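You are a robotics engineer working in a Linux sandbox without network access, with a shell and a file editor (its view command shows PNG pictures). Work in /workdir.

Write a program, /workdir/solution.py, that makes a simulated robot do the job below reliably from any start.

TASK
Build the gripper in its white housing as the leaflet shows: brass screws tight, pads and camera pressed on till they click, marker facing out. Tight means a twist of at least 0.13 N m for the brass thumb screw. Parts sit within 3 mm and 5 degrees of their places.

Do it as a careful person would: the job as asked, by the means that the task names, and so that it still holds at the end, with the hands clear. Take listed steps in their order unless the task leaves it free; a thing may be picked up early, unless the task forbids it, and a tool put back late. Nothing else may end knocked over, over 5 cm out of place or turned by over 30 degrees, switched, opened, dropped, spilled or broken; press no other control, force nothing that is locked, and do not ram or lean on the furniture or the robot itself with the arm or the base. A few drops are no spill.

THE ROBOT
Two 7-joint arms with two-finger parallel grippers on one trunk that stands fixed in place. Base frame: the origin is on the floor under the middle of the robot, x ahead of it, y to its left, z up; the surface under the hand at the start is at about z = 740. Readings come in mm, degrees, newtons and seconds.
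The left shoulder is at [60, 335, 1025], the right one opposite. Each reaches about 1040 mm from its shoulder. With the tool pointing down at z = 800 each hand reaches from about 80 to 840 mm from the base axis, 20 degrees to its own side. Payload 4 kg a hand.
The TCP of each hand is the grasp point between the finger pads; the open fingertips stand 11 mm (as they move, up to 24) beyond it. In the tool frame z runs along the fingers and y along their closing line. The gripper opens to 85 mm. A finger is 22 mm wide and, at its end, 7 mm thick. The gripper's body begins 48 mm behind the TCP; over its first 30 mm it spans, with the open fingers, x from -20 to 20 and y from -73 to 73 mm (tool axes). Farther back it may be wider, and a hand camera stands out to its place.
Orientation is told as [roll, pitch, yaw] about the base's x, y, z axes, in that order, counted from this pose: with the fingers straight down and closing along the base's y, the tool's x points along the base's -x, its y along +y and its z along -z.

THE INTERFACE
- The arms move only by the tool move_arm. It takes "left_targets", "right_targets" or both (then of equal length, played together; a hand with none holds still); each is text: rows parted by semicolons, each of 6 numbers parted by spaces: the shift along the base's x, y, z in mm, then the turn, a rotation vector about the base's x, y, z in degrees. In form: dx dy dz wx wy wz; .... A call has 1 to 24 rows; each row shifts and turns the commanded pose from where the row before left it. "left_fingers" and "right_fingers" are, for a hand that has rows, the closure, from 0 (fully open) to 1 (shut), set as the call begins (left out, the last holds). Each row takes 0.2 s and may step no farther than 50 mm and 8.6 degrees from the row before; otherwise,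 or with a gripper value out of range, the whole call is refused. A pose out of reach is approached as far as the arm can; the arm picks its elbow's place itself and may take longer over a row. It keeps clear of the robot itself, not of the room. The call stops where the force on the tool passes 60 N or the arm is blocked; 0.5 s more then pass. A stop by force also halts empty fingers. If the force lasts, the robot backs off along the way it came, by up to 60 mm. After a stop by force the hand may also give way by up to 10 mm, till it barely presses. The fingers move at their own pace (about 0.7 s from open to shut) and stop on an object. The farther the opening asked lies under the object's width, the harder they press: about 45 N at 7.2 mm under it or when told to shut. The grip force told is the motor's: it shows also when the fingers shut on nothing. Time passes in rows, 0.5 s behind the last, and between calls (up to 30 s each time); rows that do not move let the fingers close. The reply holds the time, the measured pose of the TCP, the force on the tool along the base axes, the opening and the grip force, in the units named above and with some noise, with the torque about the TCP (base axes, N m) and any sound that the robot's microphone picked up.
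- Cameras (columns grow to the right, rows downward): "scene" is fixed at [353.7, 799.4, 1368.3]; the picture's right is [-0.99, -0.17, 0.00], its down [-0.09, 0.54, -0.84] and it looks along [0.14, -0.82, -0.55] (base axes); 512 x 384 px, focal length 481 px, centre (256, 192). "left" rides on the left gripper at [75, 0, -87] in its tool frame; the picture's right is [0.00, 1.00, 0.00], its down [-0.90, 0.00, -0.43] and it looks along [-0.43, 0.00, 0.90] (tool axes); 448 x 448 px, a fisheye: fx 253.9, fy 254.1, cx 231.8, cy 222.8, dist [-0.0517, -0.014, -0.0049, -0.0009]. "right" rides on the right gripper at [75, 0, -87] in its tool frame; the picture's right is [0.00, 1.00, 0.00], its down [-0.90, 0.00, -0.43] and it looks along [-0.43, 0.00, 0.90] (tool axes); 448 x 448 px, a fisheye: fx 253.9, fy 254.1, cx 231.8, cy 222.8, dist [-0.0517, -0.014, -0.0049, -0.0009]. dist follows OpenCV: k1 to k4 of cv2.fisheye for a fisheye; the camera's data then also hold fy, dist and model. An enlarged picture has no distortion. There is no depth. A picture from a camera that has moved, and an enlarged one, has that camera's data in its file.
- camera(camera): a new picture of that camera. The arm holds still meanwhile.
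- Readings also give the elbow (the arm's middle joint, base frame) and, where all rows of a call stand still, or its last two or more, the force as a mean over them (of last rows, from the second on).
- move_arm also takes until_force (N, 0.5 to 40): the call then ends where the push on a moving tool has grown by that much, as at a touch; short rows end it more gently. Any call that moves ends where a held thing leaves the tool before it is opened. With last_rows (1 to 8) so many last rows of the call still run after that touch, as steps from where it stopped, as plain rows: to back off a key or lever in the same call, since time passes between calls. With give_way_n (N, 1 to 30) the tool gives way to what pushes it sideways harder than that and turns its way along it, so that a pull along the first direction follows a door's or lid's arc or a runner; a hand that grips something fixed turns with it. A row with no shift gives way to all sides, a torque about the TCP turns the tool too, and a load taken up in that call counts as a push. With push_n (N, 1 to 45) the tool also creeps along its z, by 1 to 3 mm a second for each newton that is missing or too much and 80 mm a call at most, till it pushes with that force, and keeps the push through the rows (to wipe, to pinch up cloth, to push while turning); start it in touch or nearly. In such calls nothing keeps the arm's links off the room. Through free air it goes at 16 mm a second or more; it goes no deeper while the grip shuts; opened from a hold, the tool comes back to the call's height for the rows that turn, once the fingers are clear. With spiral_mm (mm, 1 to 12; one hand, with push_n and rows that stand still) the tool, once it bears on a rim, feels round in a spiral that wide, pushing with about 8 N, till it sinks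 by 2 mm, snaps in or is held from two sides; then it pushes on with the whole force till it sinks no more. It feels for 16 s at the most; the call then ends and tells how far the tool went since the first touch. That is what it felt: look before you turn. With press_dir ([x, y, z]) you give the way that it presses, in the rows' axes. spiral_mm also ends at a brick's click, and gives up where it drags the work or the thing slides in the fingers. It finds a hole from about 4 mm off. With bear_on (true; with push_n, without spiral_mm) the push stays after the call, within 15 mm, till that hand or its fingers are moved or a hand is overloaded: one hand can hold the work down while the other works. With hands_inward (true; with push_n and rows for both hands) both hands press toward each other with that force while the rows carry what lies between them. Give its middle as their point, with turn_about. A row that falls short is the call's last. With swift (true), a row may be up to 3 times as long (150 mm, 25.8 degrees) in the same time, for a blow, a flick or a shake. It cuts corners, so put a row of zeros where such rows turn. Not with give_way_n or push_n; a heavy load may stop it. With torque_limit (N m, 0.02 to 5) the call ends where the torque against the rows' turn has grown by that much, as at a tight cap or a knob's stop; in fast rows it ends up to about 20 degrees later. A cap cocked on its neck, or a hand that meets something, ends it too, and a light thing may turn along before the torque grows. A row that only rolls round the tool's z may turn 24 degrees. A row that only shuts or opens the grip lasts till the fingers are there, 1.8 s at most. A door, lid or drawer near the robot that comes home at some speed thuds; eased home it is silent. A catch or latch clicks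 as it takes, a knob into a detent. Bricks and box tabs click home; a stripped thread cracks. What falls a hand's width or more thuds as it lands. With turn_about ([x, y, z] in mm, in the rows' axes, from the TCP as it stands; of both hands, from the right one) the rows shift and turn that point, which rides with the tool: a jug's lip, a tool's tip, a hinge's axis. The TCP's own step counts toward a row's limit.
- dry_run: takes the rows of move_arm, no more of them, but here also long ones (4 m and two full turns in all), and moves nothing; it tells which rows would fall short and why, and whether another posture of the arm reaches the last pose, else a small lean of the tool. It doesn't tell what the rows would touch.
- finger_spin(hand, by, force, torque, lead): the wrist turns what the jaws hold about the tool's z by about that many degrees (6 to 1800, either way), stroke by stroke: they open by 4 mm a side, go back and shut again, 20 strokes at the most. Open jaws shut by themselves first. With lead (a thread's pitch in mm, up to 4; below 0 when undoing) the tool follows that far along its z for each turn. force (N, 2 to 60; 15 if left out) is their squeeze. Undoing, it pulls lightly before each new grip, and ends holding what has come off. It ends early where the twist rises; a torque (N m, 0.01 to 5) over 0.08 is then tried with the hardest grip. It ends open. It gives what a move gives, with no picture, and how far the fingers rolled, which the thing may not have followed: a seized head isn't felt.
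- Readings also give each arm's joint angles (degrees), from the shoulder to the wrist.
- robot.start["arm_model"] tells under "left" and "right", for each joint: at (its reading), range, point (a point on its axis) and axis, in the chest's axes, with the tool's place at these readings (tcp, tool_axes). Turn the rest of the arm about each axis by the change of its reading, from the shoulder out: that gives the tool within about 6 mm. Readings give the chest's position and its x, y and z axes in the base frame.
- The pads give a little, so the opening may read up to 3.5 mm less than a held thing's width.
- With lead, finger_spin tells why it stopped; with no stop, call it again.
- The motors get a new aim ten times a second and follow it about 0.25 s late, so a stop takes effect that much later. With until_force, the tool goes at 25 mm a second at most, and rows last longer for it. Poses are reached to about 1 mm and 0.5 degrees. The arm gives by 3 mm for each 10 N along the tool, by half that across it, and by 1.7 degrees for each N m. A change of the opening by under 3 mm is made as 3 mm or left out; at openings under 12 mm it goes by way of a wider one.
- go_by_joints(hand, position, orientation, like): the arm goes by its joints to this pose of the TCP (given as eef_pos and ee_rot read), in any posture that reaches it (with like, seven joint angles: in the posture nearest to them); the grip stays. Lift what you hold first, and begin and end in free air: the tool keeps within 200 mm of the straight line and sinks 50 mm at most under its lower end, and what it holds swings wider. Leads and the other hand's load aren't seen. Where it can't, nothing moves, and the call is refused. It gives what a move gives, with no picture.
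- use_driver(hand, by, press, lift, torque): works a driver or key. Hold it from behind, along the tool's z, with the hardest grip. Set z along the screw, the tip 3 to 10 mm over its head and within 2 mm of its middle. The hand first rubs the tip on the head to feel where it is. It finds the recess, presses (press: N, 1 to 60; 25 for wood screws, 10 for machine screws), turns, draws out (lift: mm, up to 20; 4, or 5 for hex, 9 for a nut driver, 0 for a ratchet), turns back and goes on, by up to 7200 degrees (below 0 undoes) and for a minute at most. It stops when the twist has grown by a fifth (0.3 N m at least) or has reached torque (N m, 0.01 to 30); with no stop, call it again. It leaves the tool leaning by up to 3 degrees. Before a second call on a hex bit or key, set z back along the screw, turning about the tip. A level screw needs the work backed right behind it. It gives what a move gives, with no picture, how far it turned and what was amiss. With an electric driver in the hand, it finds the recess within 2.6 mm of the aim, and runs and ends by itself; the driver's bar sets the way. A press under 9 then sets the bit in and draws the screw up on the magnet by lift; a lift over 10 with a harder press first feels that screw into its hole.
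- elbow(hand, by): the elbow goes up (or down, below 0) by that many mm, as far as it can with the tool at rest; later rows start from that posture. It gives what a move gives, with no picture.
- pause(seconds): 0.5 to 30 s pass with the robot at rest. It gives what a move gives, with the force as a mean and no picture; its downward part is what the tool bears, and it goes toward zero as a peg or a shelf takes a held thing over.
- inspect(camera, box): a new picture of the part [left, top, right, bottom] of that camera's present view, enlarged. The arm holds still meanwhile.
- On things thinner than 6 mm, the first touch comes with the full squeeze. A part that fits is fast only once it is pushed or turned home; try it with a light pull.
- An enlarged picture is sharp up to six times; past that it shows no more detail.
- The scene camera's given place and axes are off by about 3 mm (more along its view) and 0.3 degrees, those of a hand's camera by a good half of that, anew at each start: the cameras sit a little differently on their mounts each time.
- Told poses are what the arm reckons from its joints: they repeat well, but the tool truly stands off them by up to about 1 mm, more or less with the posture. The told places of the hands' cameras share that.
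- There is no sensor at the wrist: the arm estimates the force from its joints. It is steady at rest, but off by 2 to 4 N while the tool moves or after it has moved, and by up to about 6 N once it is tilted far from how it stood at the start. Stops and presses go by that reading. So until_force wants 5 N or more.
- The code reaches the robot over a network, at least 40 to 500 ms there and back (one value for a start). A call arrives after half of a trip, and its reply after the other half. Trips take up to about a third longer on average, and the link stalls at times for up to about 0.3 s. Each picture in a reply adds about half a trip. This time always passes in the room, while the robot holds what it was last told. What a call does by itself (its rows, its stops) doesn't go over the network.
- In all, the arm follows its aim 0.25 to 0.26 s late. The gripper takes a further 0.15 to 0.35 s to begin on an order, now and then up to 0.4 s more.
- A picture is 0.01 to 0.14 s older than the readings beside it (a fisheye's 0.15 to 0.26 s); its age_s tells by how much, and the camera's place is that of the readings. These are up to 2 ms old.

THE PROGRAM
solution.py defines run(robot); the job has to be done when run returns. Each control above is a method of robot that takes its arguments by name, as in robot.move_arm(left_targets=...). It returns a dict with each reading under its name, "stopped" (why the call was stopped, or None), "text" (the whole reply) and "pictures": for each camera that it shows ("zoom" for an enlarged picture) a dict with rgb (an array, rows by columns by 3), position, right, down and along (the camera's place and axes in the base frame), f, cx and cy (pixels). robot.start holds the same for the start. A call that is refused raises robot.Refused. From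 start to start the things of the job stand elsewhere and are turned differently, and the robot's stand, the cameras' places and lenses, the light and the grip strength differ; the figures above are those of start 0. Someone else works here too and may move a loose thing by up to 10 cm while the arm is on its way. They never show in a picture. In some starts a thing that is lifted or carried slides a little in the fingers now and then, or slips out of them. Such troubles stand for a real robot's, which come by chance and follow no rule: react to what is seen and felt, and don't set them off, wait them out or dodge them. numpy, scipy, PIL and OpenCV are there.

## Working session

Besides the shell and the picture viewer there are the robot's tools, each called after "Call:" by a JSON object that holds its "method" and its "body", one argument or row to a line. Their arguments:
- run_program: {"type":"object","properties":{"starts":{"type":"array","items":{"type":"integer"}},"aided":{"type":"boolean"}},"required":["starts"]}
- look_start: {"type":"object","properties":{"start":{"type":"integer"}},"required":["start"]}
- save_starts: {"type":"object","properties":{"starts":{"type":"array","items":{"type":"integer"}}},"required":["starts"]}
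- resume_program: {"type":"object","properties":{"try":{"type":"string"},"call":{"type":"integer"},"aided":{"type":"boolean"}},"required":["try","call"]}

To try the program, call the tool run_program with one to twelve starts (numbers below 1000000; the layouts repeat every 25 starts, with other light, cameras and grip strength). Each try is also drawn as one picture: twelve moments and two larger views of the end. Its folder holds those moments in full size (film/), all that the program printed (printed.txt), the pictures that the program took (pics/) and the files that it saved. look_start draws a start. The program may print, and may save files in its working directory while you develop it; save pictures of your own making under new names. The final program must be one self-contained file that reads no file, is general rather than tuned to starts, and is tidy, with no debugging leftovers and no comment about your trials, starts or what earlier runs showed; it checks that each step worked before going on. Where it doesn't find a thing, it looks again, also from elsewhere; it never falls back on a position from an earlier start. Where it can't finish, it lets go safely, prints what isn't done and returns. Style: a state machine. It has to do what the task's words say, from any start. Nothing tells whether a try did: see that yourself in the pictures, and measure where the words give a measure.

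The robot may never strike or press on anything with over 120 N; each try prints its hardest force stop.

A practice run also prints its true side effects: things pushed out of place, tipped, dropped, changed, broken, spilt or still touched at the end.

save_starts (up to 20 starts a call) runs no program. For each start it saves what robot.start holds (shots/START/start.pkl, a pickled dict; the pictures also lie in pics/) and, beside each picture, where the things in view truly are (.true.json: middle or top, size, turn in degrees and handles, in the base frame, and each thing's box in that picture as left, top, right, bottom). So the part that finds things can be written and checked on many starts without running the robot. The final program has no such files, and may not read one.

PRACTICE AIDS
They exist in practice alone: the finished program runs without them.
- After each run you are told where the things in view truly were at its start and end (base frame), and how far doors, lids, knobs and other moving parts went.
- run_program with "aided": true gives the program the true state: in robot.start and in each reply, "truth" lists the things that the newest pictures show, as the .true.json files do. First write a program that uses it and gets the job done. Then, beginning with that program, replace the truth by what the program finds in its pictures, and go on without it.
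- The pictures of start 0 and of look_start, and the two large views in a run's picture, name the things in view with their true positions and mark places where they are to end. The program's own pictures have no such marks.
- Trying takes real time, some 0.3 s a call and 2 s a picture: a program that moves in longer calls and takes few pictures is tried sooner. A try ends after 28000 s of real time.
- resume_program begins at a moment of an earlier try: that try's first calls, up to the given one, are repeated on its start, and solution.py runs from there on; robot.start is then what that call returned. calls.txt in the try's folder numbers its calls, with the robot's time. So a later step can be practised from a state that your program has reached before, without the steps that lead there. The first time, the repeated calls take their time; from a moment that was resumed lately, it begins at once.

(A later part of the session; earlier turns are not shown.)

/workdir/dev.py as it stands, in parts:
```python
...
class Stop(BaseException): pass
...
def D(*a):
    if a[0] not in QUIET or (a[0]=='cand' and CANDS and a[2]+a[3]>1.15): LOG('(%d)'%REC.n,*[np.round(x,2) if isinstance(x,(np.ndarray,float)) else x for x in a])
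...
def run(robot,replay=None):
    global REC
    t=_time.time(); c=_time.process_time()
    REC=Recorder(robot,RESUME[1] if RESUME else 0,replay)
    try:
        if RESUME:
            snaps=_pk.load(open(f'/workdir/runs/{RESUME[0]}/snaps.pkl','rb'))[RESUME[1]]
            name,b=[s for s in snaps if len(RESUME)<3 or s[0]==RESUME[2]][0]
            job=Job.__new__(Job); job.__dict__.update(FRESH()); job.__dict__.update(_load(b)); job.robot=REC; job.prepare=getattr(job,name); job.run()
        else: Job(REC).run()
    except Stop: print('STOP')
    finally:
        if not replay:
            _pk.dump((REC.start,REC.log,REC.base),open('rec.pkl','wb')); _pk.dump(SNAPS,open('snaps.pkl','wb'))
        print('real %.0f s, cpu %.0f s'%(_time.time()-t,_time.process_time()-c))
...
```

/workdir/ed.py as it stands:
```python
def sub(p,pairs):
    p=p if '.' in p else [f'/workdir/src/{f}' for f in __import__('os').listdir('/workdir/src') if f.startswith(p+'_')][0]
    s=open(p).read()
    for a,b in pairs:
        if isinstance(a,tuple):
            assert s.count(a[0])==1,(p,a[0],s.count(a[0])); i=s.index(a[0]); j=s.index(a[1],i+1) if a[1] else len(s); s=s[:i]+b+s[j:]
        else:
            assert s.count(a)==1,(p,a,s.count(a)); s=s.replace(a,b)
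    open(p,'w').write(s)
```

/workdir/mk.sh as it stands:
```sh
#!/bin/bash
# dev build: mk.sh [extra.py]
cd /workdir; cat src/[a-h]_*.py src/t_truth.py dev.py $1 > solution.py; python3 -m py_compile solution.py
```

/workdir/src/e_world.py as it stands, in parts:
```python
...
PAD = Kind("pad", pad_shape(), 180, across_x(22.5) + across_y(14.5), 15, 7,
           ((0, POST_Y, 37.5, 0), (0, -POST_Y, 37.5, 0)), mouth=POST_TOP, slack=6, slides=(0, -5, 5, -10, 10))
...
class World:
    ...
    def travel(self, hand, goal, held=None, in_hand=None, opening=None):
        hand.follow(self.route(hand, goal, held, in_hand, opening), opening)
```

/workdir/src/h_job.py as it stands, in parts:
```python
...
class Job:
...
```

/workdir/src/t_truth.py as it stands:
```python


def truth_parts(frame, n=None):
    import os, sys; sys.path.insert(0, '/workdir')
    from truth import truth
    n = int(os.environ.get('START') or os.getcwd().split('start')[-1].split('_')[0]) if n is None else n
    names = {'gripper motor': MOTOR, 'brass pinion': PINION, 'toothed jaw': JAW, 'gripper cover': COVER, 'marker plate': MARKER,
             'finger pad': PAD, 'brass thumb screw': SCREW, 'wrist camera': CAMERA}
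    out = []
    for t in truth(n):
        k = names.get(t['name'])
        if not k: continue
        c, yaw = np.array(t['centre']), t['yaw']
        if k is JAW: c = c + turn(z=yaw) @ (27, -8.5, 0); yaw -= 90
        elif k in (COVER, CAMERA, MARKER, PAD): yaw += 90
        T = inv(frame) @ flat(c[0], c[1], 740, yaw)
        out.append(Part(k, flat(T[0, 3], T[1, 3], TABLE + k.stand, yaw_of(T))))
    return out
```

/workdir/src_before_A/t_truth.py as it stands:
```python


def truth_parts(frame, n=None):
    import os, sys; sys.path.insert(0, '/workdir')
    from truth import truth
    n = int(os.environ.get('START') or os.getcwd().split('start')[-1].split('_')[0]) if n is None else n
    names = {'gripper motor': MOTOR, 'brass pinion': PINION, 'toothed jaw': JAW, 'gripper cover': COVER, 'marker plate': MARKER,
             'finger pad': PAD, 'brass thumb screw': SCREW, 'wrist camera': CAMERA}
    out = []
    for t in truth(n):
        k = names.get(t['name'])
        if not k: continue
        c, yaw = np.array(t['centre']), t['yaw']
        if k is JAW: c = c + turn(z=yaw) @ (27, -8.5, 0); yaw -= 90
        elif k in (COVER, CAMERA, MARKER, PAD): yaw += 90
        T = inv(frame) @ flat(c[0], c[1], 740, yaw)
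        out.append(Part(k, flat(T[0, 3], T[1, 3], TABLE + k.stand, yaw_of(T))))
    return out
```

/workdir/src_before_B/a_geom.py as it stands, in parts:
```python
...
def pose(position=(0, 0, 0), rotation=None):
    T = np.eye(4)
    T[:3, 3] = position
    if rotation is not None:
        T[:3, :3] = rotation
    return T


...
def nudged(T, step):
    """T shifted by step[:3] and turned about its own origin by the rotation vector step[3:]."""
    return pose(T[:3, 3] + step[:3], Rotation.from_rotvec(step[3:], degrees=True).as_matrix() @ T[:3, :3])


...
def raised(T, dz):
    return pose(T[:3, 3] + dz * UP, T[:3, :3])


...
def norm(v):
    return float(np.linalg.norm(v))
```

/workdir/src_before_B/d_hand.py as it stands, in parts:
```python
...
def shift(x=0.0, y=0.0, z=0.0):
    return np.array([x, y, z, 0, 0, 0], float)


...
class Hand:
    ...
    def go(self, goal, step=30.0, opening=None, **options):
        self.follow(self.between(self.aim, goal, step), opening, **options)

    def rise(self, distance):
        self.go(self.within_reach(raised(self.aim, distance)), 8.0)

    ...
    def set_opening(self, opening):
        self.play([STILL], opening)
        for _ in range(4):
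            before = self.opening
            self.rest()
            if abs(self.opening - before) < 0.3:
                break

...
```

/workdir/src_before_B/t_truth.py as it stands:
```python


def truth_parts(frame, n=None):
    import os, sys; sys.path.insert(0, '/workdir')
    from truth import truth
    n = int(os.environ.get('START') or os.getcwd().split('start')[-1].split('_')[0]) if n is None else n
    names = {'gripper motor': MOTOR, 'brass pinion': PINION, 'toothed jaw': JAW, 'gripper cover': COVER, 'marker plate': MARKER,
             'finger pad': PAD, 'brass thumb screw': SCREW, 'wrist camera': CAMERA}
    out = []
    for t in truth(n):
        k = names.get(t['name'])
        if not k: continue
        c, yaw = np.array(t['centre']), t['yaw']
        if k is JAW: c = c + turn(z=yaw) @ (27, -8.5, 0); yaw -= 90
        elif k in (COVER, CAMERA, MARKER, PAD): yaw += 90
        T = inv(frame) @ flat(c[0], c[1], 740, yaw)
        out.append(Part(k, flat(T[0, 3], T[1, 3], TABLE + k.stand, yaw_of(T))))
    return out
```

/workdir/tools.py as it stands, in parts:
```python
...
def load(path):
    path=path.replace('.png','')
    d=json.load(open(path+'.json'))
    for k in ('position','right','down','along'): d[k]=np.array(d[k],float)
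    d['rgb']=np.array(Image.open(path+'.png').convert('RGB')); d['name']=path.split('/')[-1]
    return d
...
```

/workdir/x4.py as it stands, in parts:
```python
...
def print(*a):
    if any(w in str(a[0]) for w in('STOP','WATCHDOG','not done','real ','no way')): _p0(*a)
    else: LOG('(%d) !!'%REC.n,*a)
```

Call:
{"method": "run_program", "body": {
  "starts": [59,60,61,82,52,54]
}}

```text
start 59: the program ran to its end; ended at 1105 s after 603 calls; force stops 0; side effects: none; picture: runs/036_start59/film.png
truly, at the start (base frame, mm): gripper motor middle [699.0, 105.0, 764.0], turned 179.0 degrees; brass pinion middle [632.0, 89.0, 750.0], turned 91.0 degrees; toothed jaw middle [556.0, 178.0, 773.0], turned 49.0 degrees; toothed jaw middle [489.0, 267.0, 773.0], turned -63.0 degrees; gripper cover middle [689.0, -241.0, 754.0], turned -109.0 degrees; marker plate middle [466.0, 79.0, 774.0], turned -71.0 degrees; finger pad middle [399.0, -12.0, 751.0], turned 28.0 degrees; finger pad middle [521.0, -2.0, 751.0], turned 22.0 degrees; brass thumb screw middle [536.0, -310.0, 753.0], turned -63.0 degrees; brass thumb screw middle [512.0, -179.0, 753.0], turned -37.0 degrees; wrist camera middle [726.0, 2.0, 753.0], turned 140.0 degrees; marker plate holder middle [466.0, 79.0, 747.0], turned -71.0 degrees; white home button middle [505.0, 355.0, 747.0], turned -90.0 degrees; cover screw holder middle [585.0, -200.0, 747.0], turned -90.0 degrees; black grip button middle [505.0, 415.0, 747.0], turned -90.0 degrees; marker tile middle [575.0, 385.0, 747.0], turned -78.0 degrees
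truly, at the end (base frame, mm): gripper motor middle [615.0, -20.0, 800.0], turned 90.0 degrees; brass pinion middle [615.0, -20.0, 818.0], turned 148.0 degrees; toothed jaw middle [607.0, -10.0, 841.0], turned 90.0 degrees; toothed jaw middle [623.0, -29.0, 841.0], turned -90.0 degrees; gripper cover middle [615.0, -19.0, 821.0], turned -90.0 degrees; marker plate middle [579.0, -20.0, 814.0], turned -90.0 degrees; finger pad middle [616.0, 17.0, 867.0], turned 90.0 degrees; finger pad middle [615.0, -56.0, 867.0], turned 91.0 degrees; brass thumb screw middle [615.0, -92.0, 826.0], turned -47.0 degrees; brass thumb screw middle [615.0, 52.0, 826.0], turned -84.0 degrees; wrist camera middle [659.0, -20.0, 819.0], turned 90.0 degrees; marker plate holder middle [466.0, 79.0, 747.0], turned -71.0 degrees; black ring light middle [470.0, -487.0, 747.0], turned -90.0 degrees; blue camera body middle [367.0, -610.0, 761.0], turned -80.0 degrees; camera lens middle [365.0, -683.0, 758.0], turned -90.0 degrees; cover screw holder middle [585.0, -200.0, 747.0], turned -90.0 degrees
(500) the camera has been moved
(603) real 1096 s, cpu 86 s

start 60: the program ran to its end; ended at 1431 s after 649 calls; force stops 0; side effects: none; picture: runs/036_start60/film.png
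truly, at the start (base frame, mm): gripper motor middle [766.0, 213.0, 764.0], turned -119.0 degrees; brass pinion middle [638.0, 228.0, 750.0], turned 48.0 degrees; toothed jaw middle [422.0, 97.0, 773.0], turned -144.0 degrees; toothed jaw middle [452.0, -42.0, 773.0], turned -63.0 degrees; gripper cover middle [685.0, -235.0, 754.0], turned -93.0 degrees; marker plate middle [556.0, 106.0, 774.0], turned -92.0 degrees; finger pad middle [541.0, -91.0, 751.0], turned -12.0 degrees; finger pad middle [519.0, 11.0, 751.0], turned 137.0 degrees; brass thumb screw middle [518.0, -258.0, 753.0], turned 179.0 degrees; brass thumb screw middle [494.0, -196.0, 753.0], turned 66.0 degrees; wrist camera middle [638.0, 107.0, 753.0], turned -1.0 degrees; cover screw holder middle [585.0, -200.0, 747.0], turned -90.0 degrees; cover rest middle [685.0, -235.0, 746.0], turned -93.0 degrees; marker plate holder middle [556.0, 106.0, 747.0], turned -92.0 degrees; white home button middle [505.0, 355.0, 747.0], turned -90.0 degrees; black ring light middle [469.0, -487.0, 747.0], turned -90.0 degrees
truly, at the end (base frame, mm): gripper motor middle [615.0, -20.0, 800.0], turned 180.0 degrees; brass pinion middle [616.0, -20.0, 818.0], turned 32.0 degrees; toothed jaw middle [607.0, -11.0, 841.0], turned 90.0 degrees; toothed jaw middle [624.0, -29.0, 841.0], turned -90.0 degrees; gripper cover middle [615.0, -20.0, 821.0], turned -90.0 degrees; marker plate middle [579.0, -20.0, 814.0], turned -89.0 degrees; finger pad middle [615.0, 16.0, 867.0], turned -89.0 degrees; finger pad middle [615.0, -56.0, 867.0], turned 90.0 degrees; brass thumb screw middle [615.0, 52.0, 826.0], turned -163.0 degrees; brass thumb screw middle [615.0, -92.0, 826.0], turned 68.0 degrees; wrist camera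 middle [659.0, -20.0, 819.0], turned -90.0 degrees; cover screw holder middle [585.0, -200.0, 747.0], turned -90.0 degrees; green run button middle [505.0, 475.0, 747.0], turned -90.0 degrees; marker plate holder middle [556.0, 106.0, 747.0], turned -92.0 degrees; black grip button middle [505.0, 415.0, 747.0], turned -90.0 degrees; white home button middle [505.0, 355.0, 747.0], turned -90.0 degrees
(115) the left hand stopped: stopped in row 14 (left hand): the held thing left the tool; the commanded pose is now the measured one
(226) the right hand stopped: stopped in row 4 (right hand): the held thing left the tool; the commanded pose is now the measured one
(308) the screw does not look as it should
(649) real 1261 s, cpu 124 s

start 61: the program ran to its end; ended at 1006 s after 569 calls; force stops 0; side effects: none; picture: runs/036_start61/film.png
truly, at the start (base frame, mm): gripper motor middle [705.0, 191.0, 764.0], turned -99.0 degrees; brass pinion middle [408.0, 181.0, 750.0], turned 6.0 degrees; toothed jaw middle [611.0, 132.0, 773.0], turned -129.0 degrees; toothed jaw middle [742.0, 125.0, 773.0], turned 96.0 degrees; gripper cover middle [726.0, -141.0, 754.0], turned -95.0 degrees; marker plate middle [528.0, 12.0, 774.0], turned -109.0 degrees; finger pad middle [549.0, 160.0, 751.0], turned -151.0 degrees; finger pad middle [594.0, 38.0, 751.0], turned -127.0 degrees; brass thumb screw middle [714.0, -254.0, 753.0], turned 23.0 degrees; brass thumb screw middle [607.0, -252.0, 753.0], turned -146.0 degrees; wrist camera middle [704.0, 303.0, 753.0], turned -156.0 degrees; white home button middle [555.0, 405.0, 747.0], turned -90.0 degrees; marker plate holder middle [528.0, 12.0, 747.0], turned -109.0 degrees; black grip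 button middle [555.0, 465.0, 747.0], turned -90.0 degrees; marker tile middle [625.0, 435.0, 747.0], turned -78.0 degrees; green run button middle [555.0, 525.0, 747.0], turned -90.0 degrees
truly, at the end (base frame, mm): gripper motor middle [665.0, 30.0, 800.0], turned -180.0 degrees; brass pinion middle [665.0, 29.0, 818.0], turned 1.0 degrees; toothed jaw middle [674.0, 21.0, 841.0], turned -90.0 degrees; toothed jaw middle [657.0, 38.0, 841.0], turned 90.0 degrees; gripper cover middle [665.0, 30.0, 821.0], turned -90.0 degrees; marker plate middle [629.0, 30.0, 814.0], turned -90.0 degrees; finger pad middle [665.0, 65.0, 867.0], turned -90.0 degrees; finger pad middle [665.0, -6.0, 867.0], turned -90.0 degrees; brass thumb screw middle [665.0, 102.0, 826.0], turned 12.0 degrees; brass thumb screw middle [665.0, -42.0, 826.0], turned -126.0 degrees; wrist camera middle [709.0, 30.0, 819.0], turned -90.0 degrees; marker plate holder middle [528.0, 12.0, 747.0], turned -109.0 degrees; blue camera body middle [417.0, -560.0, 761.0], turned -80.0 degrees; black ring light middle [519.0, -437.0, 747.0], turned -90.0 degrees; camera lens middle [415.0, -633.0, 758.0], turned -90.0 degrees; cover screw holder middle [635.0, -150.0, 747.0], turned -90.0 degrees
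(569) real 1002 s, cpu 74 s

start 82: the program ran to its end; ended at 1615 s after 755 calls; force stops 0; side effects: none; picture: runs/036_start82/film.png
truly, at the start (base frame, mm): gripper motor middle [691.0, 102.0, 764.0], turned 80.0 degrees; brass pinion middle [708.0, -61.0, 750.0], turned 146.0 degrees; toothed jaw middle [559.0, 191.0, 773.0], turned 171.0 degrees; toothed jaw middle [479.0, 161.0, 773.0], turned 106.0 degrees; gripper cover middle [679.0, -194.0, 754.0], turned -83.0 degrees; marker plate middle [535.0, 4.0, 774.0], turned -93.0 degrees; finger pad middle [462.0, -26.0, 751.0], turned 65.0 degrees; finger pad middle [388.0, -66.0, 751.0], turned 65.0 degrees; brass thumb screw middle [480.0, -275.0, 753.0], turned 178.0 degrees; brass thumb screw middle [415.0, -272.0, 753.0], turned -13.0 degrees; wrist camera middle [673.0, 194.0, 753.0], turned 69.0 degrees; cover screw holder middle [585.0, -200.0, 747.0], turned -90.0 degrees; marker plate holder middle [535.0, 4.0, 747.0], turned -93.0 degrees; white home button middle [505.0, 355.0, 747.0], turned -90.0 degrees; cover rest middle [679.0, -194.0, 746.0], turned -83.0 degrees; black grip button middle [505.0, 415.0, 747.0], turned -90.0 degrees
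truly, at the end (base frame, mm): gripper motor middle [615.0, -20.0, 800.0], turned 0.0 degrees; brass pinion middle [615.0, -19.0, 818.0], turned -175.0 degrees; toothed jaw middle [623.0, -27.0, 841.0], turned -91.0 degrees; toothed jaw middle [607.0, -11.0, 841.0], turned 90.0 degrees; gripper cover middle [615.0, -20.0, 821.0], turned -90.0 degrees; marker plate middle [579.0, -19.0, 814.0], turned -91.0 degrees; finger pad middle [615.0, 16.0, 867.0], turned 90.0 degrees; finger pad middle [615.0, -54.0, 867.0], turned -91.0 degrees; brass thumb screw middle [615.0, -92.0, 826.0], turned -166.0 degrees; brass thumb screw middle [615.0, 52.0, 826.0], turned -41.0 degrees; wrist camera middle [659.0, -20.0, 819.0], turned 90.0 degrees; marker plate holder middle [535.0, 4.0, 747.0], turned -93.0 degrees; cover screw holder middle [585.0, -200.0, 747.0], turned -90.0 degrees; green run button middle [505.0, 475.0, 747.0], turned -90.0 degrees; black grip button middle [505.0, 415.0, 747.0], turned -90.0 degrees; cover rest middle [679.0, -194.0, 746.0], turned -83.0 degrees
(425) the left hand stopped: stopped in row 10 (left hand): the held thing left the tool; the commanded pose is now the measured one
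(457) the left hand stopped: stopped in row 12 (left hand): the held thing left the tool; the commanded pose is now the measured one
(491) the right hand stopped: stopped in row 23 (right hand): the held thing left the tool; the commanded pose is now the measured one
(755) real 1535 s, cpu 142 s

start 52: the program ran to its end; ended at 1516 s after 703 calls; force stops 0; side effects: none; picture: runs/036_start52/film.png
truly, at the start (base frame, mm): gripper motor middle [527.0, 137.0, 764.0], turned -32.0 degrees; brass pinion middle [381.0, 39.0, 750.0], turned -151.0 degrees; toothed jaw middle [682.0, 144.0, 773.0], turned -162.0 degrees; toothed jaw middle [733.0, -92.0, 773.0], turned -74.0 degrees; gripper cover middle [705.0, -236.0, 754.0], turned -93.0 degrees; marker plate middle [504.0, 71.0, 774.0], turned -101.0 degrees; finger pad middle [499.0, -125.0, 751.0], turned 85.0 degrees; finger pad middle [542.0, -289.0, 751.0], turned 17.0 degrees; brass thumb screw middle [511.0, -58.0, 753.0], turned 169.0 degrees; brass thumb screw middle [714.0, 50.0, 753.0], turned -41.0 degrees; wrist camera middle [532.0, -1.0, 753.0], turned 60.0 degrees; cover screw holder middle [585.0, -200.0, 747.0], turned -90.0 degrees; marker plate holder middle [504.0, 71.0, 747.0], turned -101.0 degrees; white home button middle [505.0, 355.0, 747.0], turned -90.0 degrees; black grip button middle [505.0, 415.0, 747.0], turned -90.0 degrees; marker tile middle [575.0, 385.0, 747.0], turned -78.0 degrees
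truly, at the end (base frame, mm): gripper motor middle [615.0, -20.0, 800.0], turned -90.0 degrees; brass pinion middle [615.0, -20.0, 818.0], turned -154.0 degrees; toothed jaw middle [624.0, -29.0, 841.0], turned -90.0 degrees; toothed jaw middle [607.0, -10.0, 841.0], turned 90.0 degrees; gripper cover middle [615.0, -19.0, 821.0], turned -90.0 degrees; marker plate middle [579.0, -19.0, 814.0], turned -90.0 degrees; finger pad middle [616.0, 17.0, 867.0], turned 90.0 degrees; finger pad middle [615.0, -56.0, 867.0], turned 90.0 degrees; brass thumb screw middle [615.0, 52.0, 826.0], turned 122.0 degrees; brass thumb screw middle [615.0, -92.0, 826.0], turned -142.0 degrees; wrist camera middle [659.0, -20.0, 819.0], turned -90.0 degrees; cover screw holder middle [585.0, -200.0, 747.0], turned -90.0 degrees; marker plate holder middle [504.0, 71.0, 747.0], turned -101.0 degrees; green run button middle [505.0, 475.0, 747.0], turned -90.0 degrees; black grip button middle [505.0, 415.0, 747.0], turned -90.0 degrees; white home button middle [505.0, 355.0, 747.0], turned -90.0 degrees
(115) the left hand stopped: stopped in row 12 (left hand): the held thing left the tool; the commanded pose is now the measured one
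(459) the right hand stopped: stopped in row 14 (right hand): the held thing left the tool; the commanded pose is now the measured one
(703) real 1399 s, cpu 121 s

start 54: the program ran to its end; ended at 1087 s after 602 calls; force stops 0; side effects: none; picture: runs/036_start54/film.png
truly, at the start (base frame, mm): gripper motor middle [513.0, -242.0, 764.0], turned 85.0 degrees; brass pinion middle [586.0, 17.0, 750.0], turned 7.0 degrees; toothed jaw middle [612.0, 150.0, 773.0], turned -2.0 degrees; toothed jaw middle [462.0, 63.0, 773.0], turned -37.0 degrees; gripper cover middle [741.0, -296.0, 754.0], turned -96.0 degrees; marker plate middle [489.0, -158.0, 774.0], turned -57.0 degrees; finger pad middle [395.0, -182.0, 751.0], turned -147.0 degrees; finger pad middle [573.0, -158.0, 751.0], turned -9.0 degrees; brass thumb screw middle [770.0, -117.0, 753.0], turned 131.0 degrees; brass thumb screw middle [465.0, -328.0, 753.0], turned 115.0 degrees; wrist camera middle [726.0, 143.0, 753.0], turned 65.0 degrees; marker plate holder middle [489.0, -158.0, 747.0], turned -57.0 degrees; cover screw holder middle [635.0, -300.0, 747.0], turned -90.0 degrees; white home button middle [555.0, 255.0, 747.0], turned -90.0 degrees; black grip button middle [555.0, 315.0, 747.0], turned -90.0 degrees; marker tile middle [625.0, 285.0, 747.0], turned -78.0 degrees
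truly, at the end (base frame, mm): gripper motor middle [665.0, -120.0, 800.0], turned 180.0 degrees; brass pinion middle [666.0, -120.0, 818.0], turned -1.0 degrees; toothed jaw middle [657.0, -110.0, 841.0], turned 90.0 degrees; toothed jaw middle [674.0, -129.0, 841.0], turned -90.0 degrees; gripper cover middle [665.0, -120.0, 821.0], turned -90.0 degrees; marker plate middle [629.0, -120.0, 814.0], turned -90.0 degrees; finger pad middle [665.0, -83.0, 867.0], turned -90.0 degrees; finger pad middle [665.0, -156.0, 867.0], turned -90.0 degrees; brass thumb screw middle [665.0, -192.0, 826.0], turned 98.0 degrees; brass thumb screw middle [665.0, -48.0, 826.0], turned 146.0 degrees; wrist camera middle [709.0, -120.0, 819.0], turned 90.0 degrees; marker plate holder middle [489.0, -158.0, 747.0], turned -57.0 degrees; cover screw holder middle [635.0, -300.0, 747.0], turned -90.0 degrees; cover rest middle [741.0, -296.0, 746.0], turned -96.0 degrees; green run button middle [555.0, 375.0, 747.0], turned -90.0 degrees; black grip button middle [555.0, 315.0, 747.0], turned -90.0 degrees
(602) real 1099 s, cpu 74 s
```

```bash
cd /workdir; cat lg.py; for s in 82 59 61; do echo == $s; grep -n "plan jaw" runs/036_start$s/log.txt; awk '/plan jaw/{f=1} /plan cover/{f=0} f' runs/036_start$s/log.txt | cut -c1-230; done
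```

```text
import sys,re
run=sys.argv[1]; a=int(sys.argv[2]) if len(sys.argv)>2 else 0; b=int(sys.argv[3]) if len(sys.argv)>3 else 9999
n=0; o=[]
for l in open(f'runs/{run}/log.txt'):
    m=re.match(r'\((\d+)\)',l); n=int(m.group(1)) if m else n
    if not a<=n<=b: continue
    l=l.strip()
    if 'test: let go' in l: continue
    if l.startswith('TEST'): o.append('\n'+l.replace('TEST ','')+f' @{n}')
    elif '!!' in l: o.append('['+l.split('!! ')[1][:48]+f' {n}]')
    elif ' plan ' in l:
        z=float(l[l.index('[')+1:l.index(']')].split()[2]); w=l[:l.index('[')].split(); o.append(f'{w[2][:3]}:{"seat" if z>-45 and abs(float(l[l.index("[")+1:].split()[0]))<50 else "relay"}{w[-3][0]}')
    elif l.startswith('truth'):
        o.append('ex'+''.join(re.findall(r'\]\), (\d+)\)',l.split('mine')[1]) and ['('+','.join(re.findall(r'\]\), (\d+)\)',l.split('mine')[1]))+')'] or ['(-)']))
print(' '.join(o))
== 82
27:(157) plan jaw left 0.15 -0.0 [  0.   36.  -10.5] 0.0 lean 0.0
35:(185) plan jaw left 1.24 -0.0 [  0.  -36.  -10.5] 180.0 lean 0.0
(157) plan jaw left 0.15 -0.0 [  0.   36.  -10.5] 0.0 lean 0.0
(162) sight 0.99 0.95 168 [-0.29  0.15 -0.02  0.    0.01 -0.04]
(165) sight 1.04 0.83 165 [-0.07 -0.24 -0.04  0.02 -0.01  0.08]
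(169) gripped 8.1 33.0 0.91 116 [ 0.19 -0.39 -0.05 -0.02 -0.29 -0.19]
(173) in hand 0.84 116 [-0.08 -0.14] free 0.9 [-0.45 -0.03  0.41 -0.04 -0.2  -0.16]
(176) anchor 0.69 125 [-0.2   0.12  0.09]
(179) lowered [-0.18 -0.45 -0.27 -0.24  0.06 -0.07] [-0.1 -1.6  1.4]
(185) sight 0.98 0.89 172 [-0.38 -0.01 -0.1   0.06 -0.04  0.4 ]
(185) plan jaw left 1.24 -0.0 [  0.  -36.  -10.5] 180.0 lean 0.0
(188) sight 1.13 0.96 185 [-0.01 -0.15 -0.12  0.03  0.05 -0.22]
(191) sight 1.05 0.97 187 [ 0.18  0.11  0.05 -0.    0.    0.08]
(195) gripped 8.1 32.3 0.94 158 [ 0.    0.22  0.12 -0.25 -0.14 -0.35]
(200) in hand 0.86 160 [-0.17  0.11] free 0.84 [ 1.41  0.13  0.9  -0.35  5.39 -0.18]
(203) anchor 0.66 129 [-0.14 -0.08 -0.1 ]
(206) lowered [ 0.27 -0.16 -0.54  0.2  -0.07  0.46] [-0.1 -0.9  2.7]
(212) sight 0.97 0.85 188 [ 0.35 -0.09 -0.04 -0.02 -0.   -0.05]
(215) sight 0.95 0.87 172 [-0.49 -0.03 -0.12  0.08 -0.04  0.38]
== 59
27:(155) plan jaw left 0.11 -0.0 [  0.   36.  -10.5] 0.0 lean 0.0
35:(181) plan jaw left 0.83 0.0 [  0.  -36.  -10.5] 180.0 lean 3.5
(155) plan jaw left 0.11 -0.0 [  0.   36.  -10.5] 0.0 lean 0.0
(158) sight 1.03 0.95 168 [-0.26 -0.1   0.05 -0.04  0.   -0.11]
(161) sight 1.04 0.87 166 [ 0.33 -0.21 -0.06  0.01  0.01 -0.11]
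(165) gripped 8.0 30.7 0.88 112 [ 0.02 -0.1   0.01  0.05  0.13  0.06]
(169) in hand 0.9 112 [-0.17 -0.09] free 0.89 [-0.42  0.14  0.78 -0.18  0.25  0.02]
(172) anchor 0.7 125 [-0.21  0.12  0.15]
(175) lowered [ 0.29 -0.44  0.   -0.16  0.05  0.2 ] [0.7 0.3 3. ]
(181) sight 0.96 0.92 171 [ 0.06 -0.26 -0.02  0.02 -0.01  0.34]
(181) plan jaw left 0.83 0.0 [  0.  -36.  -10.5] 180.0 lean 3.5
(184) sight 1.12 0.98 163 [-0.29 -0.1  -0.05  0.   -0.01  0.05]
(187) sight 1.04 0.89 188 [ 0.05 -0.27 -0.03  0.01  0.01  0.23]
(191) gripped 8.0 30.6 0.86 159 [ 0.02  0.12 -0.04  0.2  -0.11  0.17]
(196) in hand 0.88 158 [0.08 0.07] free 0.86 [-0.2  -0.1   0.16 -0.05 -0.07  0.01]
(199) anchor 0.66 113 [-0.21 -0.53 -0.13]
(202) lowered [ 0.45 -0.29 -0.17  0.25 -0.19 -0.07] [-0.2  0.4  3.4]
(208) sight 0.9 0.76 188 [ 0.48 -0.78  0.09  0.03 -0.01  0.07]
(211) sight 0.97 0.92 172 [ 0.01 -0.23 -0.03  0.04 -0.01  0.35]
== 61
27:(155) plan jaw left 1.2 0.0 [  0.   36.  -10.5] 0.0 lean 3.5
35:(181) plan jaw left 1.24 -0.0 [  0.  -36.  -10.5] 180.0 lean 3.5
(155) plan jaw left 1.2 0.0 [  0.   36.  -10.5] 0.0 lean 3.5
(158) sight 1.04 0.9 144 [ 1.16  0.38 -0.09  0.06 -0.02  0.03]
(161) sight 1.05 0.9 163 [-0.03  0.11 -0.04  0.03 -0.   -0.12]
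(165) gripped 8.0 29.7 0.85 106 [ 0.24 -0.18 -0.09 -0.04 -0.09 -0.35]
(169) in hand 0.86 106 [-0.03 -0.11] free 0.89 [-0.56 -0.    0.47 -0.02 -0.12 -0.18]
(172) anchor 0.8 108 [0.29 0.25 0.13]
(175) lowered [ 0.35 -0.05  0.09 -0.08 -0.12  0.08] [ 1.  -0.4  1.5]
(181) sight 0.97 0.85 173 [-0.27 -0.02 -0.07  0.03 -0.01  0.62]
(181) plan jaw left 1.24 -0.0 [  0.  -36.  -10.5] 180.0 lean 3.5
(184) sight 1.1 0.92 157 [-0.12 -0.22 -0.09 -0.    0.03 -0.24]
(187) sight 1.07 0.9 186 [ 0.1   0.11 -0.04 -0.01  0.01  0.05]
(191) gripped 8.0 29.9 0.9 149 [ 0.07 -0.19  0.06  0.46 -0.3  -0.14]
(195) in hand 0.82 158 [-0.37 -0.03] free 0.89 [ 1.22  0.25  1.02 -0.25  4.73 -0.25]
(198) anchor 0.6 115 [ 0.58 -0.24 -0.07]
(201) lowered [ 0.1  -0.05 -0.6   0.03 -0.05  0.03] [-0.3 -0.1  2.6]
(207) sight 0.95 0.78 158 [ 0.65 -0.39  0.05 -0.01 -0.    0.06]
(210) sight 0.97 0.88 170 [ 0.22  0.1  -0.08  0.05 -0.    0.45]
```

View /workdir/runs/036_start82/film.png

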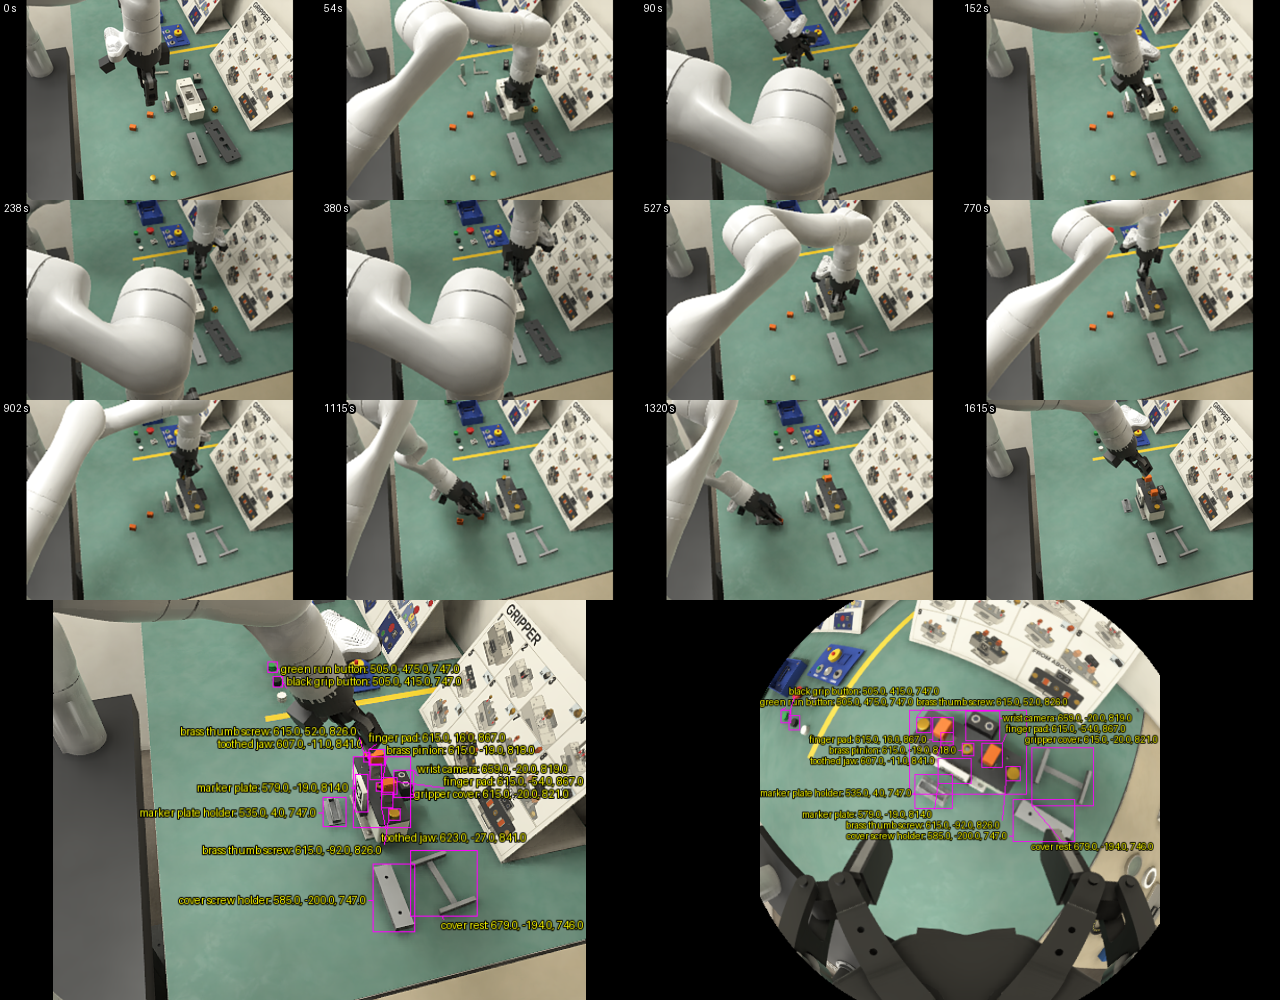

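```bash
cd /workdir; awk '/plan pad/{f=1} f' runs/036_start82/log.txt | cut -c1-200; for s in 59 60 61 52 54; do echo == $s; awk '/plan pad/{f=1} /plan camera/{f=0} f' runs/036_start$s/log.txt | grep "lowered\|pushed\|felt\|anchor\|plan" | cut -c1-160; done
```

```text
(411) plan pad left 0.08 -0.0 [ 0.  36.  37.5] 180.0 lean 0.0
(416) sight 1.07 1.0 69 [ 0.14 -0.08  0.03  0.01  0.04  0.75]
(419) sight 1.09 0.88 74 [0.14 0.06 0.17 0.   0.01 0.11]
(423) gripped 14.0 33.0 0.9 30 [ 0.13  0.66 -0.55 -0.01  0.03 -0.39]
   [425] move_a {} [500.9, -14.8, 935.6] [1.2, -1.4, 1.5] 0.0 stopped in row 10 (left hand): the held thing left the tool; the commanded pose is now the measured one
(425) !! the left hand stopped: stopped in row 10 (left hand): the held thing left the tool; the commanded pose is now the measured one
(433) world pad -227,-46 | cam 58,214 | mar -80,24 | pad -116,-24 (off 42) tilt 180 missing []
(445) world pad -227,-46 | cam 58,214 | mar -80,24 | pad -116,-24 (off 43) tilt 180 missing []
(445) plan pad left 0.11 -0.0 [ 0.  36.  37.5] 180.0 lean 0.0
(448) sight 1.05 0.92 72 [ 0.22 -0.15  0.04 -0.01  0.   -1.01]
(451) sight 1.08 0.89 74 [-0.03  0.1   0.19  0.    0.    0.04]
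(455) gripped 14.0 32.7 0.86 28 [-0.44  0.21 -0.63 -0.56 -1.2  -0.16]
   [457] move_a {} [463.5, -39.5, 936.1] [1.5, -1.5, 1.0] 0.0 heard: thud | stopped in row 12 (left hand): the held thing left the tool; the commanded pose is now the measured one
(457) !! the left hand stopped: stopped in row 12 (left hand): the held thing left the tool; the commanded pose is now the measured one
(465) world cam 58,214 | mar -80,24 | pad -116,-24 (off 43) tilt 180 | pad -197,-28 (off 36) tilt 180 missing []
(477) world cam 58,214 | mar -80,24 | pad -116,-24 (off 43) tilt 180 | pad -197,-27 (off 36) tilt 180 missing []
(477) plan pad right 25.91 0.0 [-220.5    59.53  -67.25] -60.0 lean 140.0
(482) sight 1.09 0.86 66 [ 0.19 -0.1   0.48 -0.01 -0.02 -0.26]
(485) sight 1.1 0.96 67 [ 0.12 -0.12  0.46  0.01  0.01  0.01]
(489) gripped 14.0 32.3 0.95 19 [ 0.73  0.25  0.65  0.39  0.78 -0.42]
   [491] move_a {} [428.0, 13.3, 814.8] [1.0, -2.5, -1.5] 0.0 stopped in row 23 (right hand): the held thing left the tool; the commanded pose is now the measured one
(491) !! the right hand stopped: stopped in row 23 (right hand): the held thing left the tool; the commanded pose is now the measured one
(499) world cam 58,214 | mar -80,24 | pad -197,-27 (off 36) tilt 180 | pad -97,52 (off 81) tilt 90 missing []
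(511) world cam 58,214 | mar -80,24 | pad -197,-27 (off 36) tilt 180 | pad -99,51 (off 79) tilt 102 missing []
(511) plan pad left 20.45 0.0 [-115.  -100.   -78.5] 120.0 lean 60.0
(516) sight 1.11 0.84 79 [-0.    0.29 -0.32 -0.    0.01  0.09]
(519) sight 1.11 0.61 79 [ 0.7   0.37  0.05 -0.01  0.01 -0.07]
(523) gripped 21.6 32.7 0.79 39 [ 2.46  2.03  0.07  0.61 -0.24 -1.89]
(528) in hand 0.85 39 [-0.03  0.03] free 1.0 [ 1.95  0.   -2.26 -0.2   2.01 -0.18]
(534) plan pad left 0.08 0.0 [ 0.  36.  37.5] 180.0 lean 0.0
(537) sight 1.08 1.0 73 [-1.28 -0.52 -0.04  0.02  0.02 -0.41]
(540) sight 1.1 0.85 74 [ 0.22 -0.07  0.07  0.02  0.02 -0.1 ]
(544) gripped 14.0 32.5 0.87 30 [-0.86  0.32 -0.19  0.93  0.62 -0.17]
(548) in hand 0.71 34 [-3.21  0.11] free 0.85 [-0.13 -0.07  4.06 -0.06  3.32 -0.27]
(551) anchor 0.82 57 [-0.04 -0.32 -0.06]
(554) lowered [ 0.22  0.18  0.5   0.06  0.09 -0.2 ] [-0.9 -2.3  0.5]
(560) sight 1.05 0.84 74 [ 0.44 -0.19  0.4  -0.01  0.01 -0.02]
(565) touched 1.27
   [566] move_a {'push_n': 20, 'press_dir': [0, 0, -1]} [616.1, 15.3, 902.2] [-2.1, 0.4, 19.9] 0.0 heard: snap
(566) pushed 20 True
(574) sight 1.02 0.82 74 [ 0.45 -0.78 -0.09 -0.    0.04  0.04]
(574) plan pad right 26.51 0.0 [-170.5     9.53  -67.25] -60.0 lean 140.0
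(579) sight 1.09 0.89 66 [ 0.6  -0.25  0.49  0.01 -0.   -0.14]
(582) sight 1.1 0.87 67 [ 0.83 -0.44  0.35 -0.   -0.    0.03]
(586) gripped 14.0 33.1 0.89 19 [ 0.31 -0.32  0.38  0.25  0.47  0.71]
(591) in hand 0.95 19 [0.12 0.02] free 0.95 [ 0.1  -0.05 -0.09 -0.04  0.17  0.06]
(609) world cam 58,214 | mar -80,24 | pad -170,9 (off 21) tilt 90 missing []
(609) plan pad right 12.35 -0.0 [-165.    50.   -78.5] -60.0 lean 50.0
(612) sight 1.12 0.88 74 [-0.43 -0.26 -0.53  0.05  0.02 -0.04]
(615) sight 1.13 0.96 74 [-0.06  0.36  0.07  0.03  0.02 -0.07]
(619) gripped 14.0 32.3 0.78 27 [-0.78  2.23 -0.35  0.65  0.11 -1.78]
(623) in hand 0.88 26 [-0.11  0.01] free 0.79 [ 1.12 -0.    5.82  0.01 12.15 -0.07]
(629) plan pad right 0.29 -0.0 [  0.  -36.   37.5] 0.0 lean 0.0
(632) sight 1.07 0.86 79 [ 0.02 -0.08 -0.41  0.   -0.01 -0.81]
(635) sight 1.06 0.73 79 [-0.36  0.15 -0.12 -0.02  0.04  0.03]
(639) gripped 22.1 32.9 0.53 57 [ 1.   -0.02  0.04  0.52 -0.77  1.07]
(643) in hand 0.44 59 [-0.65  0.04] free 0.88 [-1.65 -0.29  3.43 -0.04  2.66  0.44]
(646) anchor 0.87 68 [-0.47  1.35  0.02]
(649) lowered [ 0.3   0.08 -0.05  0.23 -0.02  0.06] [0.7 0.7 2.4]
(655) sight 1.1 1.0 79 [-0.46  1.43  0.08 -0.05  0.01 -0.67]
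(660) touched 1.12
   [661] move_a {'push_n': 20, 'press_dir': [0, 0, -1]} [615.8, -56.4, 902.2] [-2.8, -4.0, 19.0] 0.0 heard: snap
(661) pushed 20 True
(669) sight 1.11 0.95 79 [-0.16  2.03 -0.45 -0.07  0.01 -0.39]
(669) plan camera left 0.99 -0.0 [ 44.    0.  -12.5] 180.0 lean 3.5
(674) sight 0.97 0.77 155 [-0.52 -0.11  0.23  0.02  0.04 -0.  ]
(677) sight 1.06 0.8 160 [-0.33  0.18  0.04 -0.01 -0.01 -0.01]
(681) gripped 42.0 32.7 0.77 128 [-0.1   0.71  0.11  0.43  0.4   0.04]
(685) in hand 0.53 128 [-0.05  0.02] free 0.58 [ 1.42 -0.07 -0.49  0.19  2.62  0.05]
(688) anchor 0.67 12 [ 0.    0.41 -0.17]
(690) lowered [-0.21 -0.1   1.33 -0.12 -0.15 -0.15] [ 0.7 -0.4  3.8]
(696) sight 0.92 0.54 140 [-0.35  0.21  0.27  0.   -0.02 -0.39]
(701) touched 2.46
(702) pushed 20 False
   [703] move_a {'push_n': 28, 'press_dir': [0, 0, -1]} [669.4, -20.8, 855.1] [-6.2, 4.3, 27.3] 36.7 heard: snap
(703) pushed 28 True
   [707] move_a {} [669.1, -20.5, 857.7] [-2.0, 1.8, 1.7] 34.7 stopped in row 2 (left hand): the held thing left the tool; the commanded pose is now the measured one
(712) sight 0.93 0.73 140 [-0.28  0.15  0.13 -0.01 -0.   -0.11]
(712) plan marker plate right 2.86 0.0 [-36.    0.  -34.5] 0.0 lean 0.0
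(717) sight 1.09 1.0 78 [ 0.38 -0.52 -0.15  0.01 -0.   -0.33]
(720) print -1.0 0.20360485
(723) sight 0.95 0.85 126 [-0.29  0.26 -0.01  0.02  0.02 -0.08]
(727) gripped 8.1 33.0 0.83 88 [0.08 0.48 0.23 0.14 0.16 0.2 ]
(731) in hand 0.7 108 [-0.01  0.09] free 0.72 [-2.39 -0.28  3.38  0.44 -5.87  0.27]
(734) anchor 0.81 16 [ 0.77 -0.5   0.38]
(737) lowered [ 0.01  0.03 -0.11  0.01  0.09 -0.16] [ 0.2 -0.4  0.2]
(743) sight 1.08 0.97 91 [-0.28  0.06 -0.1   0.02  0.   -0.75]
(746) print -1.0 0.1825805
(755) final screw [0.85 0.93 0.9 ]
(755) final screw [0.96 0.93 0.86]
(755) final camera [0.96 1.   0.94]
(755) final marker plate [1.05 0.85 0.81]
(755) final pad [1.02 1.01 1.  ]
(755) final pad [0.93 1.02 0.7 ]
(755) !! real 1535 s, cpu 142 s
== 59
(407) plan pad left 0.08 -0.0 [ 0.  36.  37.5] 180.0 lean 0.0
(426) anchor 0.2 55 [-0.57 -0.44  0.  ]
(428) lowered [ 0.03 -0.46 14.43 -0.16 -0.08  0.08] [0.3 0.  1.6]
(430) pushed on [ 0.6   0.42  0.33 -0.16 -0.08  0.08] [ 0.3 -0.3  1.1]
(442) pushed 20 True
(450) plan pad left 2.12 0.0 [  0.  -36.   37.5] 180.0 lean 0.0
(468) anchor 0.56 68 [-0.22  0.26  0.06]
(471) lowered [-0.26 -0.    0.76  0.13 -0.17 -0.22] [1.1 0.7 3.7]
(483) pushed 20 True
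== 60
(485) plan pad right 0.23 -0.0 [  0.  -36.   37.5] 0.0 lean 0.0
(502) anchor 0.7 57 [-0.42 -0.01 -0.03]
(504) lowered [ 0.13 -0.19  0.34  0.21 -0.27  0.2 ] [ 0.  -1.7  2.7]
(516) pushed 20 True
(524) plan pad left 0.53 -0.0 [ 0.  36.  37.5] 0.0 lean 0.0
(543) anchor 0.53 62 [-0.28  0.37 -0.11]
(545) lowered [ 0.4   0.4   0.59  0.16 -0.04 -0.01] [-1.7 -0.3  2.2]
(557) pushed 20 True
== 61
(404) plan pad left 0.42 -0.0 [ 0.  36.  37.5] 180.0 lean 0.0
(421) anchor 0.18 55 [ 0.57 -0.74 -0.  ]
(424) lowered [-0.01 -0.7   0.51  0.   -0.04  0.19] [1.3 1.5 3.2]
(436) pushed 20 True
(444) plan pad right 6.48 0.0 [  0.  -36.   37.5] 180.0 lean 10.5
(463) anchor 0.97 61 [-0.06 -0.44  0.05]
(465) lowered [ 0.56 -0.03  0.38 -0.13 -0.44  0.33] [ 3.7 -0.6  1.8]
(477) pushed 20 True
== 52
(446) plan pad right 0.11 -0.0 [  0.  -36.   37.5] 180.0 lean 0.0
(479) plan pad right 0.29 -0.0 [  0.  -36.   37.5] 180.0 lean 0.0
(496) anchor 1.0 62 [ 0.43 -1.01 -0.  ]
(498) lowered [ 0.47  0.01  0.91 -0.07  0.15  0.14] [-0.1  1.   2. ]
(510) pushed 20 True
(518) plan pad left 14.05 -0.0 [-220.5   -40.47  -67.25] -60.0 lean 95.0
(555) plan pad right 12.19 -0.0 [-165.     0.   -78.5] 120.0 lean 50.0
(575) plan pad left 0.08 -0.0 [ 0.  36.  37.5] 180.0 lean 0.0
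(595) anchor 0.91 57 [-0.17  0.46 -0.  ]
(598) lowered [-0.06  0.23 -0.27  0.29  0.12  0.15] [0.6 0.  0.3]
(610) pushed 20 True
== 54
(414) plan pad right 0.92 -0.0 [ 0.  36.  37.5] 180.0 lean 0.0
(431) anchor 0.65 68 [0.62 0.53 0.06]
(434) lowered [ 0.49 -0.07 -0.39 -0.03  0.26 -0.03] [ 0.4 -0.8  0.8]
(446) pushed 20 True
(455) plan pad right 2.46 0.0 [  0.  -36.   37.5] 0.0 lean 3.5
(472) anchor 0.94 62 [ 0.13 -0.76  0.03]
(475) lowered [ 0.12  0.37  0.47  0.06 -0.04 -0.08] [ 0.4 -0.4  1.4]
(487) pushed 20 True
```

```bash
cd /workdir; cat > /tmp/e3.py <<'EOF'
from ed import sub
sub('h', [
("""        if norm(off[:2]) > 2.4 or (kind.period > 30""", """        if kind is PAD and abs(off[0]) < 1.5 < abs(off[1]) < 4.5 and self.tries < 3:
            self.goal = found.pose
            return self.slide_back
        if norm(off[:2]) > 2.4 or (kind.period > 30"""),
("""    # Making it fast
""", """    def slide_back(self):
        \"\"\"A pad has gone along the slot with its jaw: takes it by its sides and moves both back.\"\"\"
        hand, part, plan = self.hand, self.part, self.plan
        self.tries += 1
        take = self.goal @ plan.grip
        self.world.travel(hand, raised(take, 30), opening=plan.open_to_leave)
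        hand.go(take, 4.0, until_force=7)
        hand.set_opening(0)
        hand.go(nudged(take, shift(y=part.pose[1, 3] - self.goal[1, 3])), 0.5)
        D('slid pad', hand.opening, hand.force)
        hand.set_opening(plan.open_to_leave)
        hand.rise(30)
        return self.check

    # Making it fast
"""),
])
EOF
PYTHONPATH=. python3 /tmp/e3.py; cat x3.py; python3 - <<'EOF'
import pickle
S=pickle.load(open('/workdir/runs/036_start82/snaps.pkl','rb'))
print([(n,[a for a,b in S[n]]) for n in S if 640<n<680])
EOF
```

```text
RESUME=('032_start57',159,'choose'); WATCHDOG=500
_ch=Job.choose
def choose(job):
    if sum(p.fast for p in job.world.parts)>=2 or job.troubles>5: raise Stop()
    return _ch(job)
Job.choose=choose
[(641, ['align']), (646, ['insert']), (649, ['release']), (652, ['check']), (655, ['press']), (666, ['check']), (669, ['choose', 'approach']), (674, ['grasp'])]
```

```bash
cd /workdir; cat > x3.py <<'EOF'
RESUME=('036_start82',666,'check'); WATCHDOG=300
def choose(job): raise Stop()
Job.choose=choose
EOF
./mk.sh x3.py
```

```text
(no output)
```

Call:
{"method": "resume_program", "body": {
  "try": "runs/036_start82",
  "call": 666
}}

```text
start 82: the program ran to its end; ended at 1472 s after 0 calls; force stops 0; side effects: none; picture: runs/037_start82/film.png
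truly, at the start (base frame, mm): gripper motor middle [691.0, 102.0, 764.0], turned 80.0 degrees; brass pinion middle [708.0, -61.0, 750.0], turned 146.0 degrees; toothed jaw middle [559.0, 191.0, 773.0], turned 171.0 degrees; toothed jaw middle [479.0, 161.0, 773.0], turned 106.0 degrees; gripper cover middle [679.0, -194.0, 754.0], turned -83.0 degrees; marker plate middle [535.0, 4.0, 774.0], turned -93.0 degrees; finger pad middle [462.0, -26.0, 751.0], turned 65.0 degrees; finger pad middle [388.0, -66.0, 751.0], turned 65.0 degrees; brass thumb screw middle [480.0, -275.0, 753.0], turned 178.0 degrees; brass thumb screw middle [415.0, -272.0, 753.0], turned -13.0 degrees; wrist camera middle [673.0, 194.0, 753.0], turned 69.0 degrees; cover screw holder middle [585.0, -200.0, 747.0], turned -90.0 degrees; marker plate holder middle [535.0, 4.0, 747.0], turned -93.0 degrees; white home button middle [505.0, 355.0, 747.0], turned -90.0 degrees; cover rest middle [679.0, -194.0, 746.0], turned -83.0 degrees; black grip button middle [505.0, 415.0, 747.0], turned -90.0 degrees
truly, at the end (base frame, mm): gripper motor middle [615.0, -20.0, 800.0], turned 0.0 degrees; brass pinion middle [615.0, -19.0, 818.0], turned -175.0 degrees; toothed jaw middle [623.0, -27.0, 841.0], turned -91.0 degrees; toothed jaw middle [607.0, -11.0, 841.0], turned 90.0 degrees; gripper cover middle [615.0, -20.0, 821.0], turned -90.0 degrees; marker plate middle [535.0, 4.0, 774.0], turned -93.0 degrees; finger pad middle [615.0, 16.0, 867.0], turned 90.0 degrees; finger pad middle [615.0, -54.0, 867.0], turned -91.0 degrees; brass thumb screw middle [615.0, -92.0, 826.0], turned -166.0 degrees; brass thumb screw middle [615.0, 52.0, 826.0], turned -41.0 degrees; wrist camera middle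 [673.0, 194.0, 753.0], turned 69.0 degrees; marker plate holder middle [535.0, 4.0, 747.0], turned -93.0 degrees; cover screw holder middle [585.0, -200.0, 747.0], turned -90.0 degrees; cover rest middle [679.0, -194.0, 746.0], turned -83.0 degrees; gripper leaflet middle [895.0, 27.0, 873.0], turned -90.0 degrees; green run button middle [505.0, 475.0, 747.0], turned -90.0 degrees
(666) WATCHDOG
(666) STOP
(666) real 0 s, cpu 0 s
```

```bash
cd /workdir; sed -i 's/    global REC$/    global REC,T0\n    T0=_time.time()/' dev.py; grep -n "T0" dev.py; ./mk.sh x3.py
```

```text
18:                if _time.time()-T0>WATCHDOG: print('WATCHDOG'); raise Stop()
29:T0=_time.time(); WATCHDOG=5000; VERBOSE=True; CANDS=False; REC=None; RESUME=None; SNAPS={}; QUIET=('cand','STATE')
74:    global REC,T0
75:    T0=_time.time()
```

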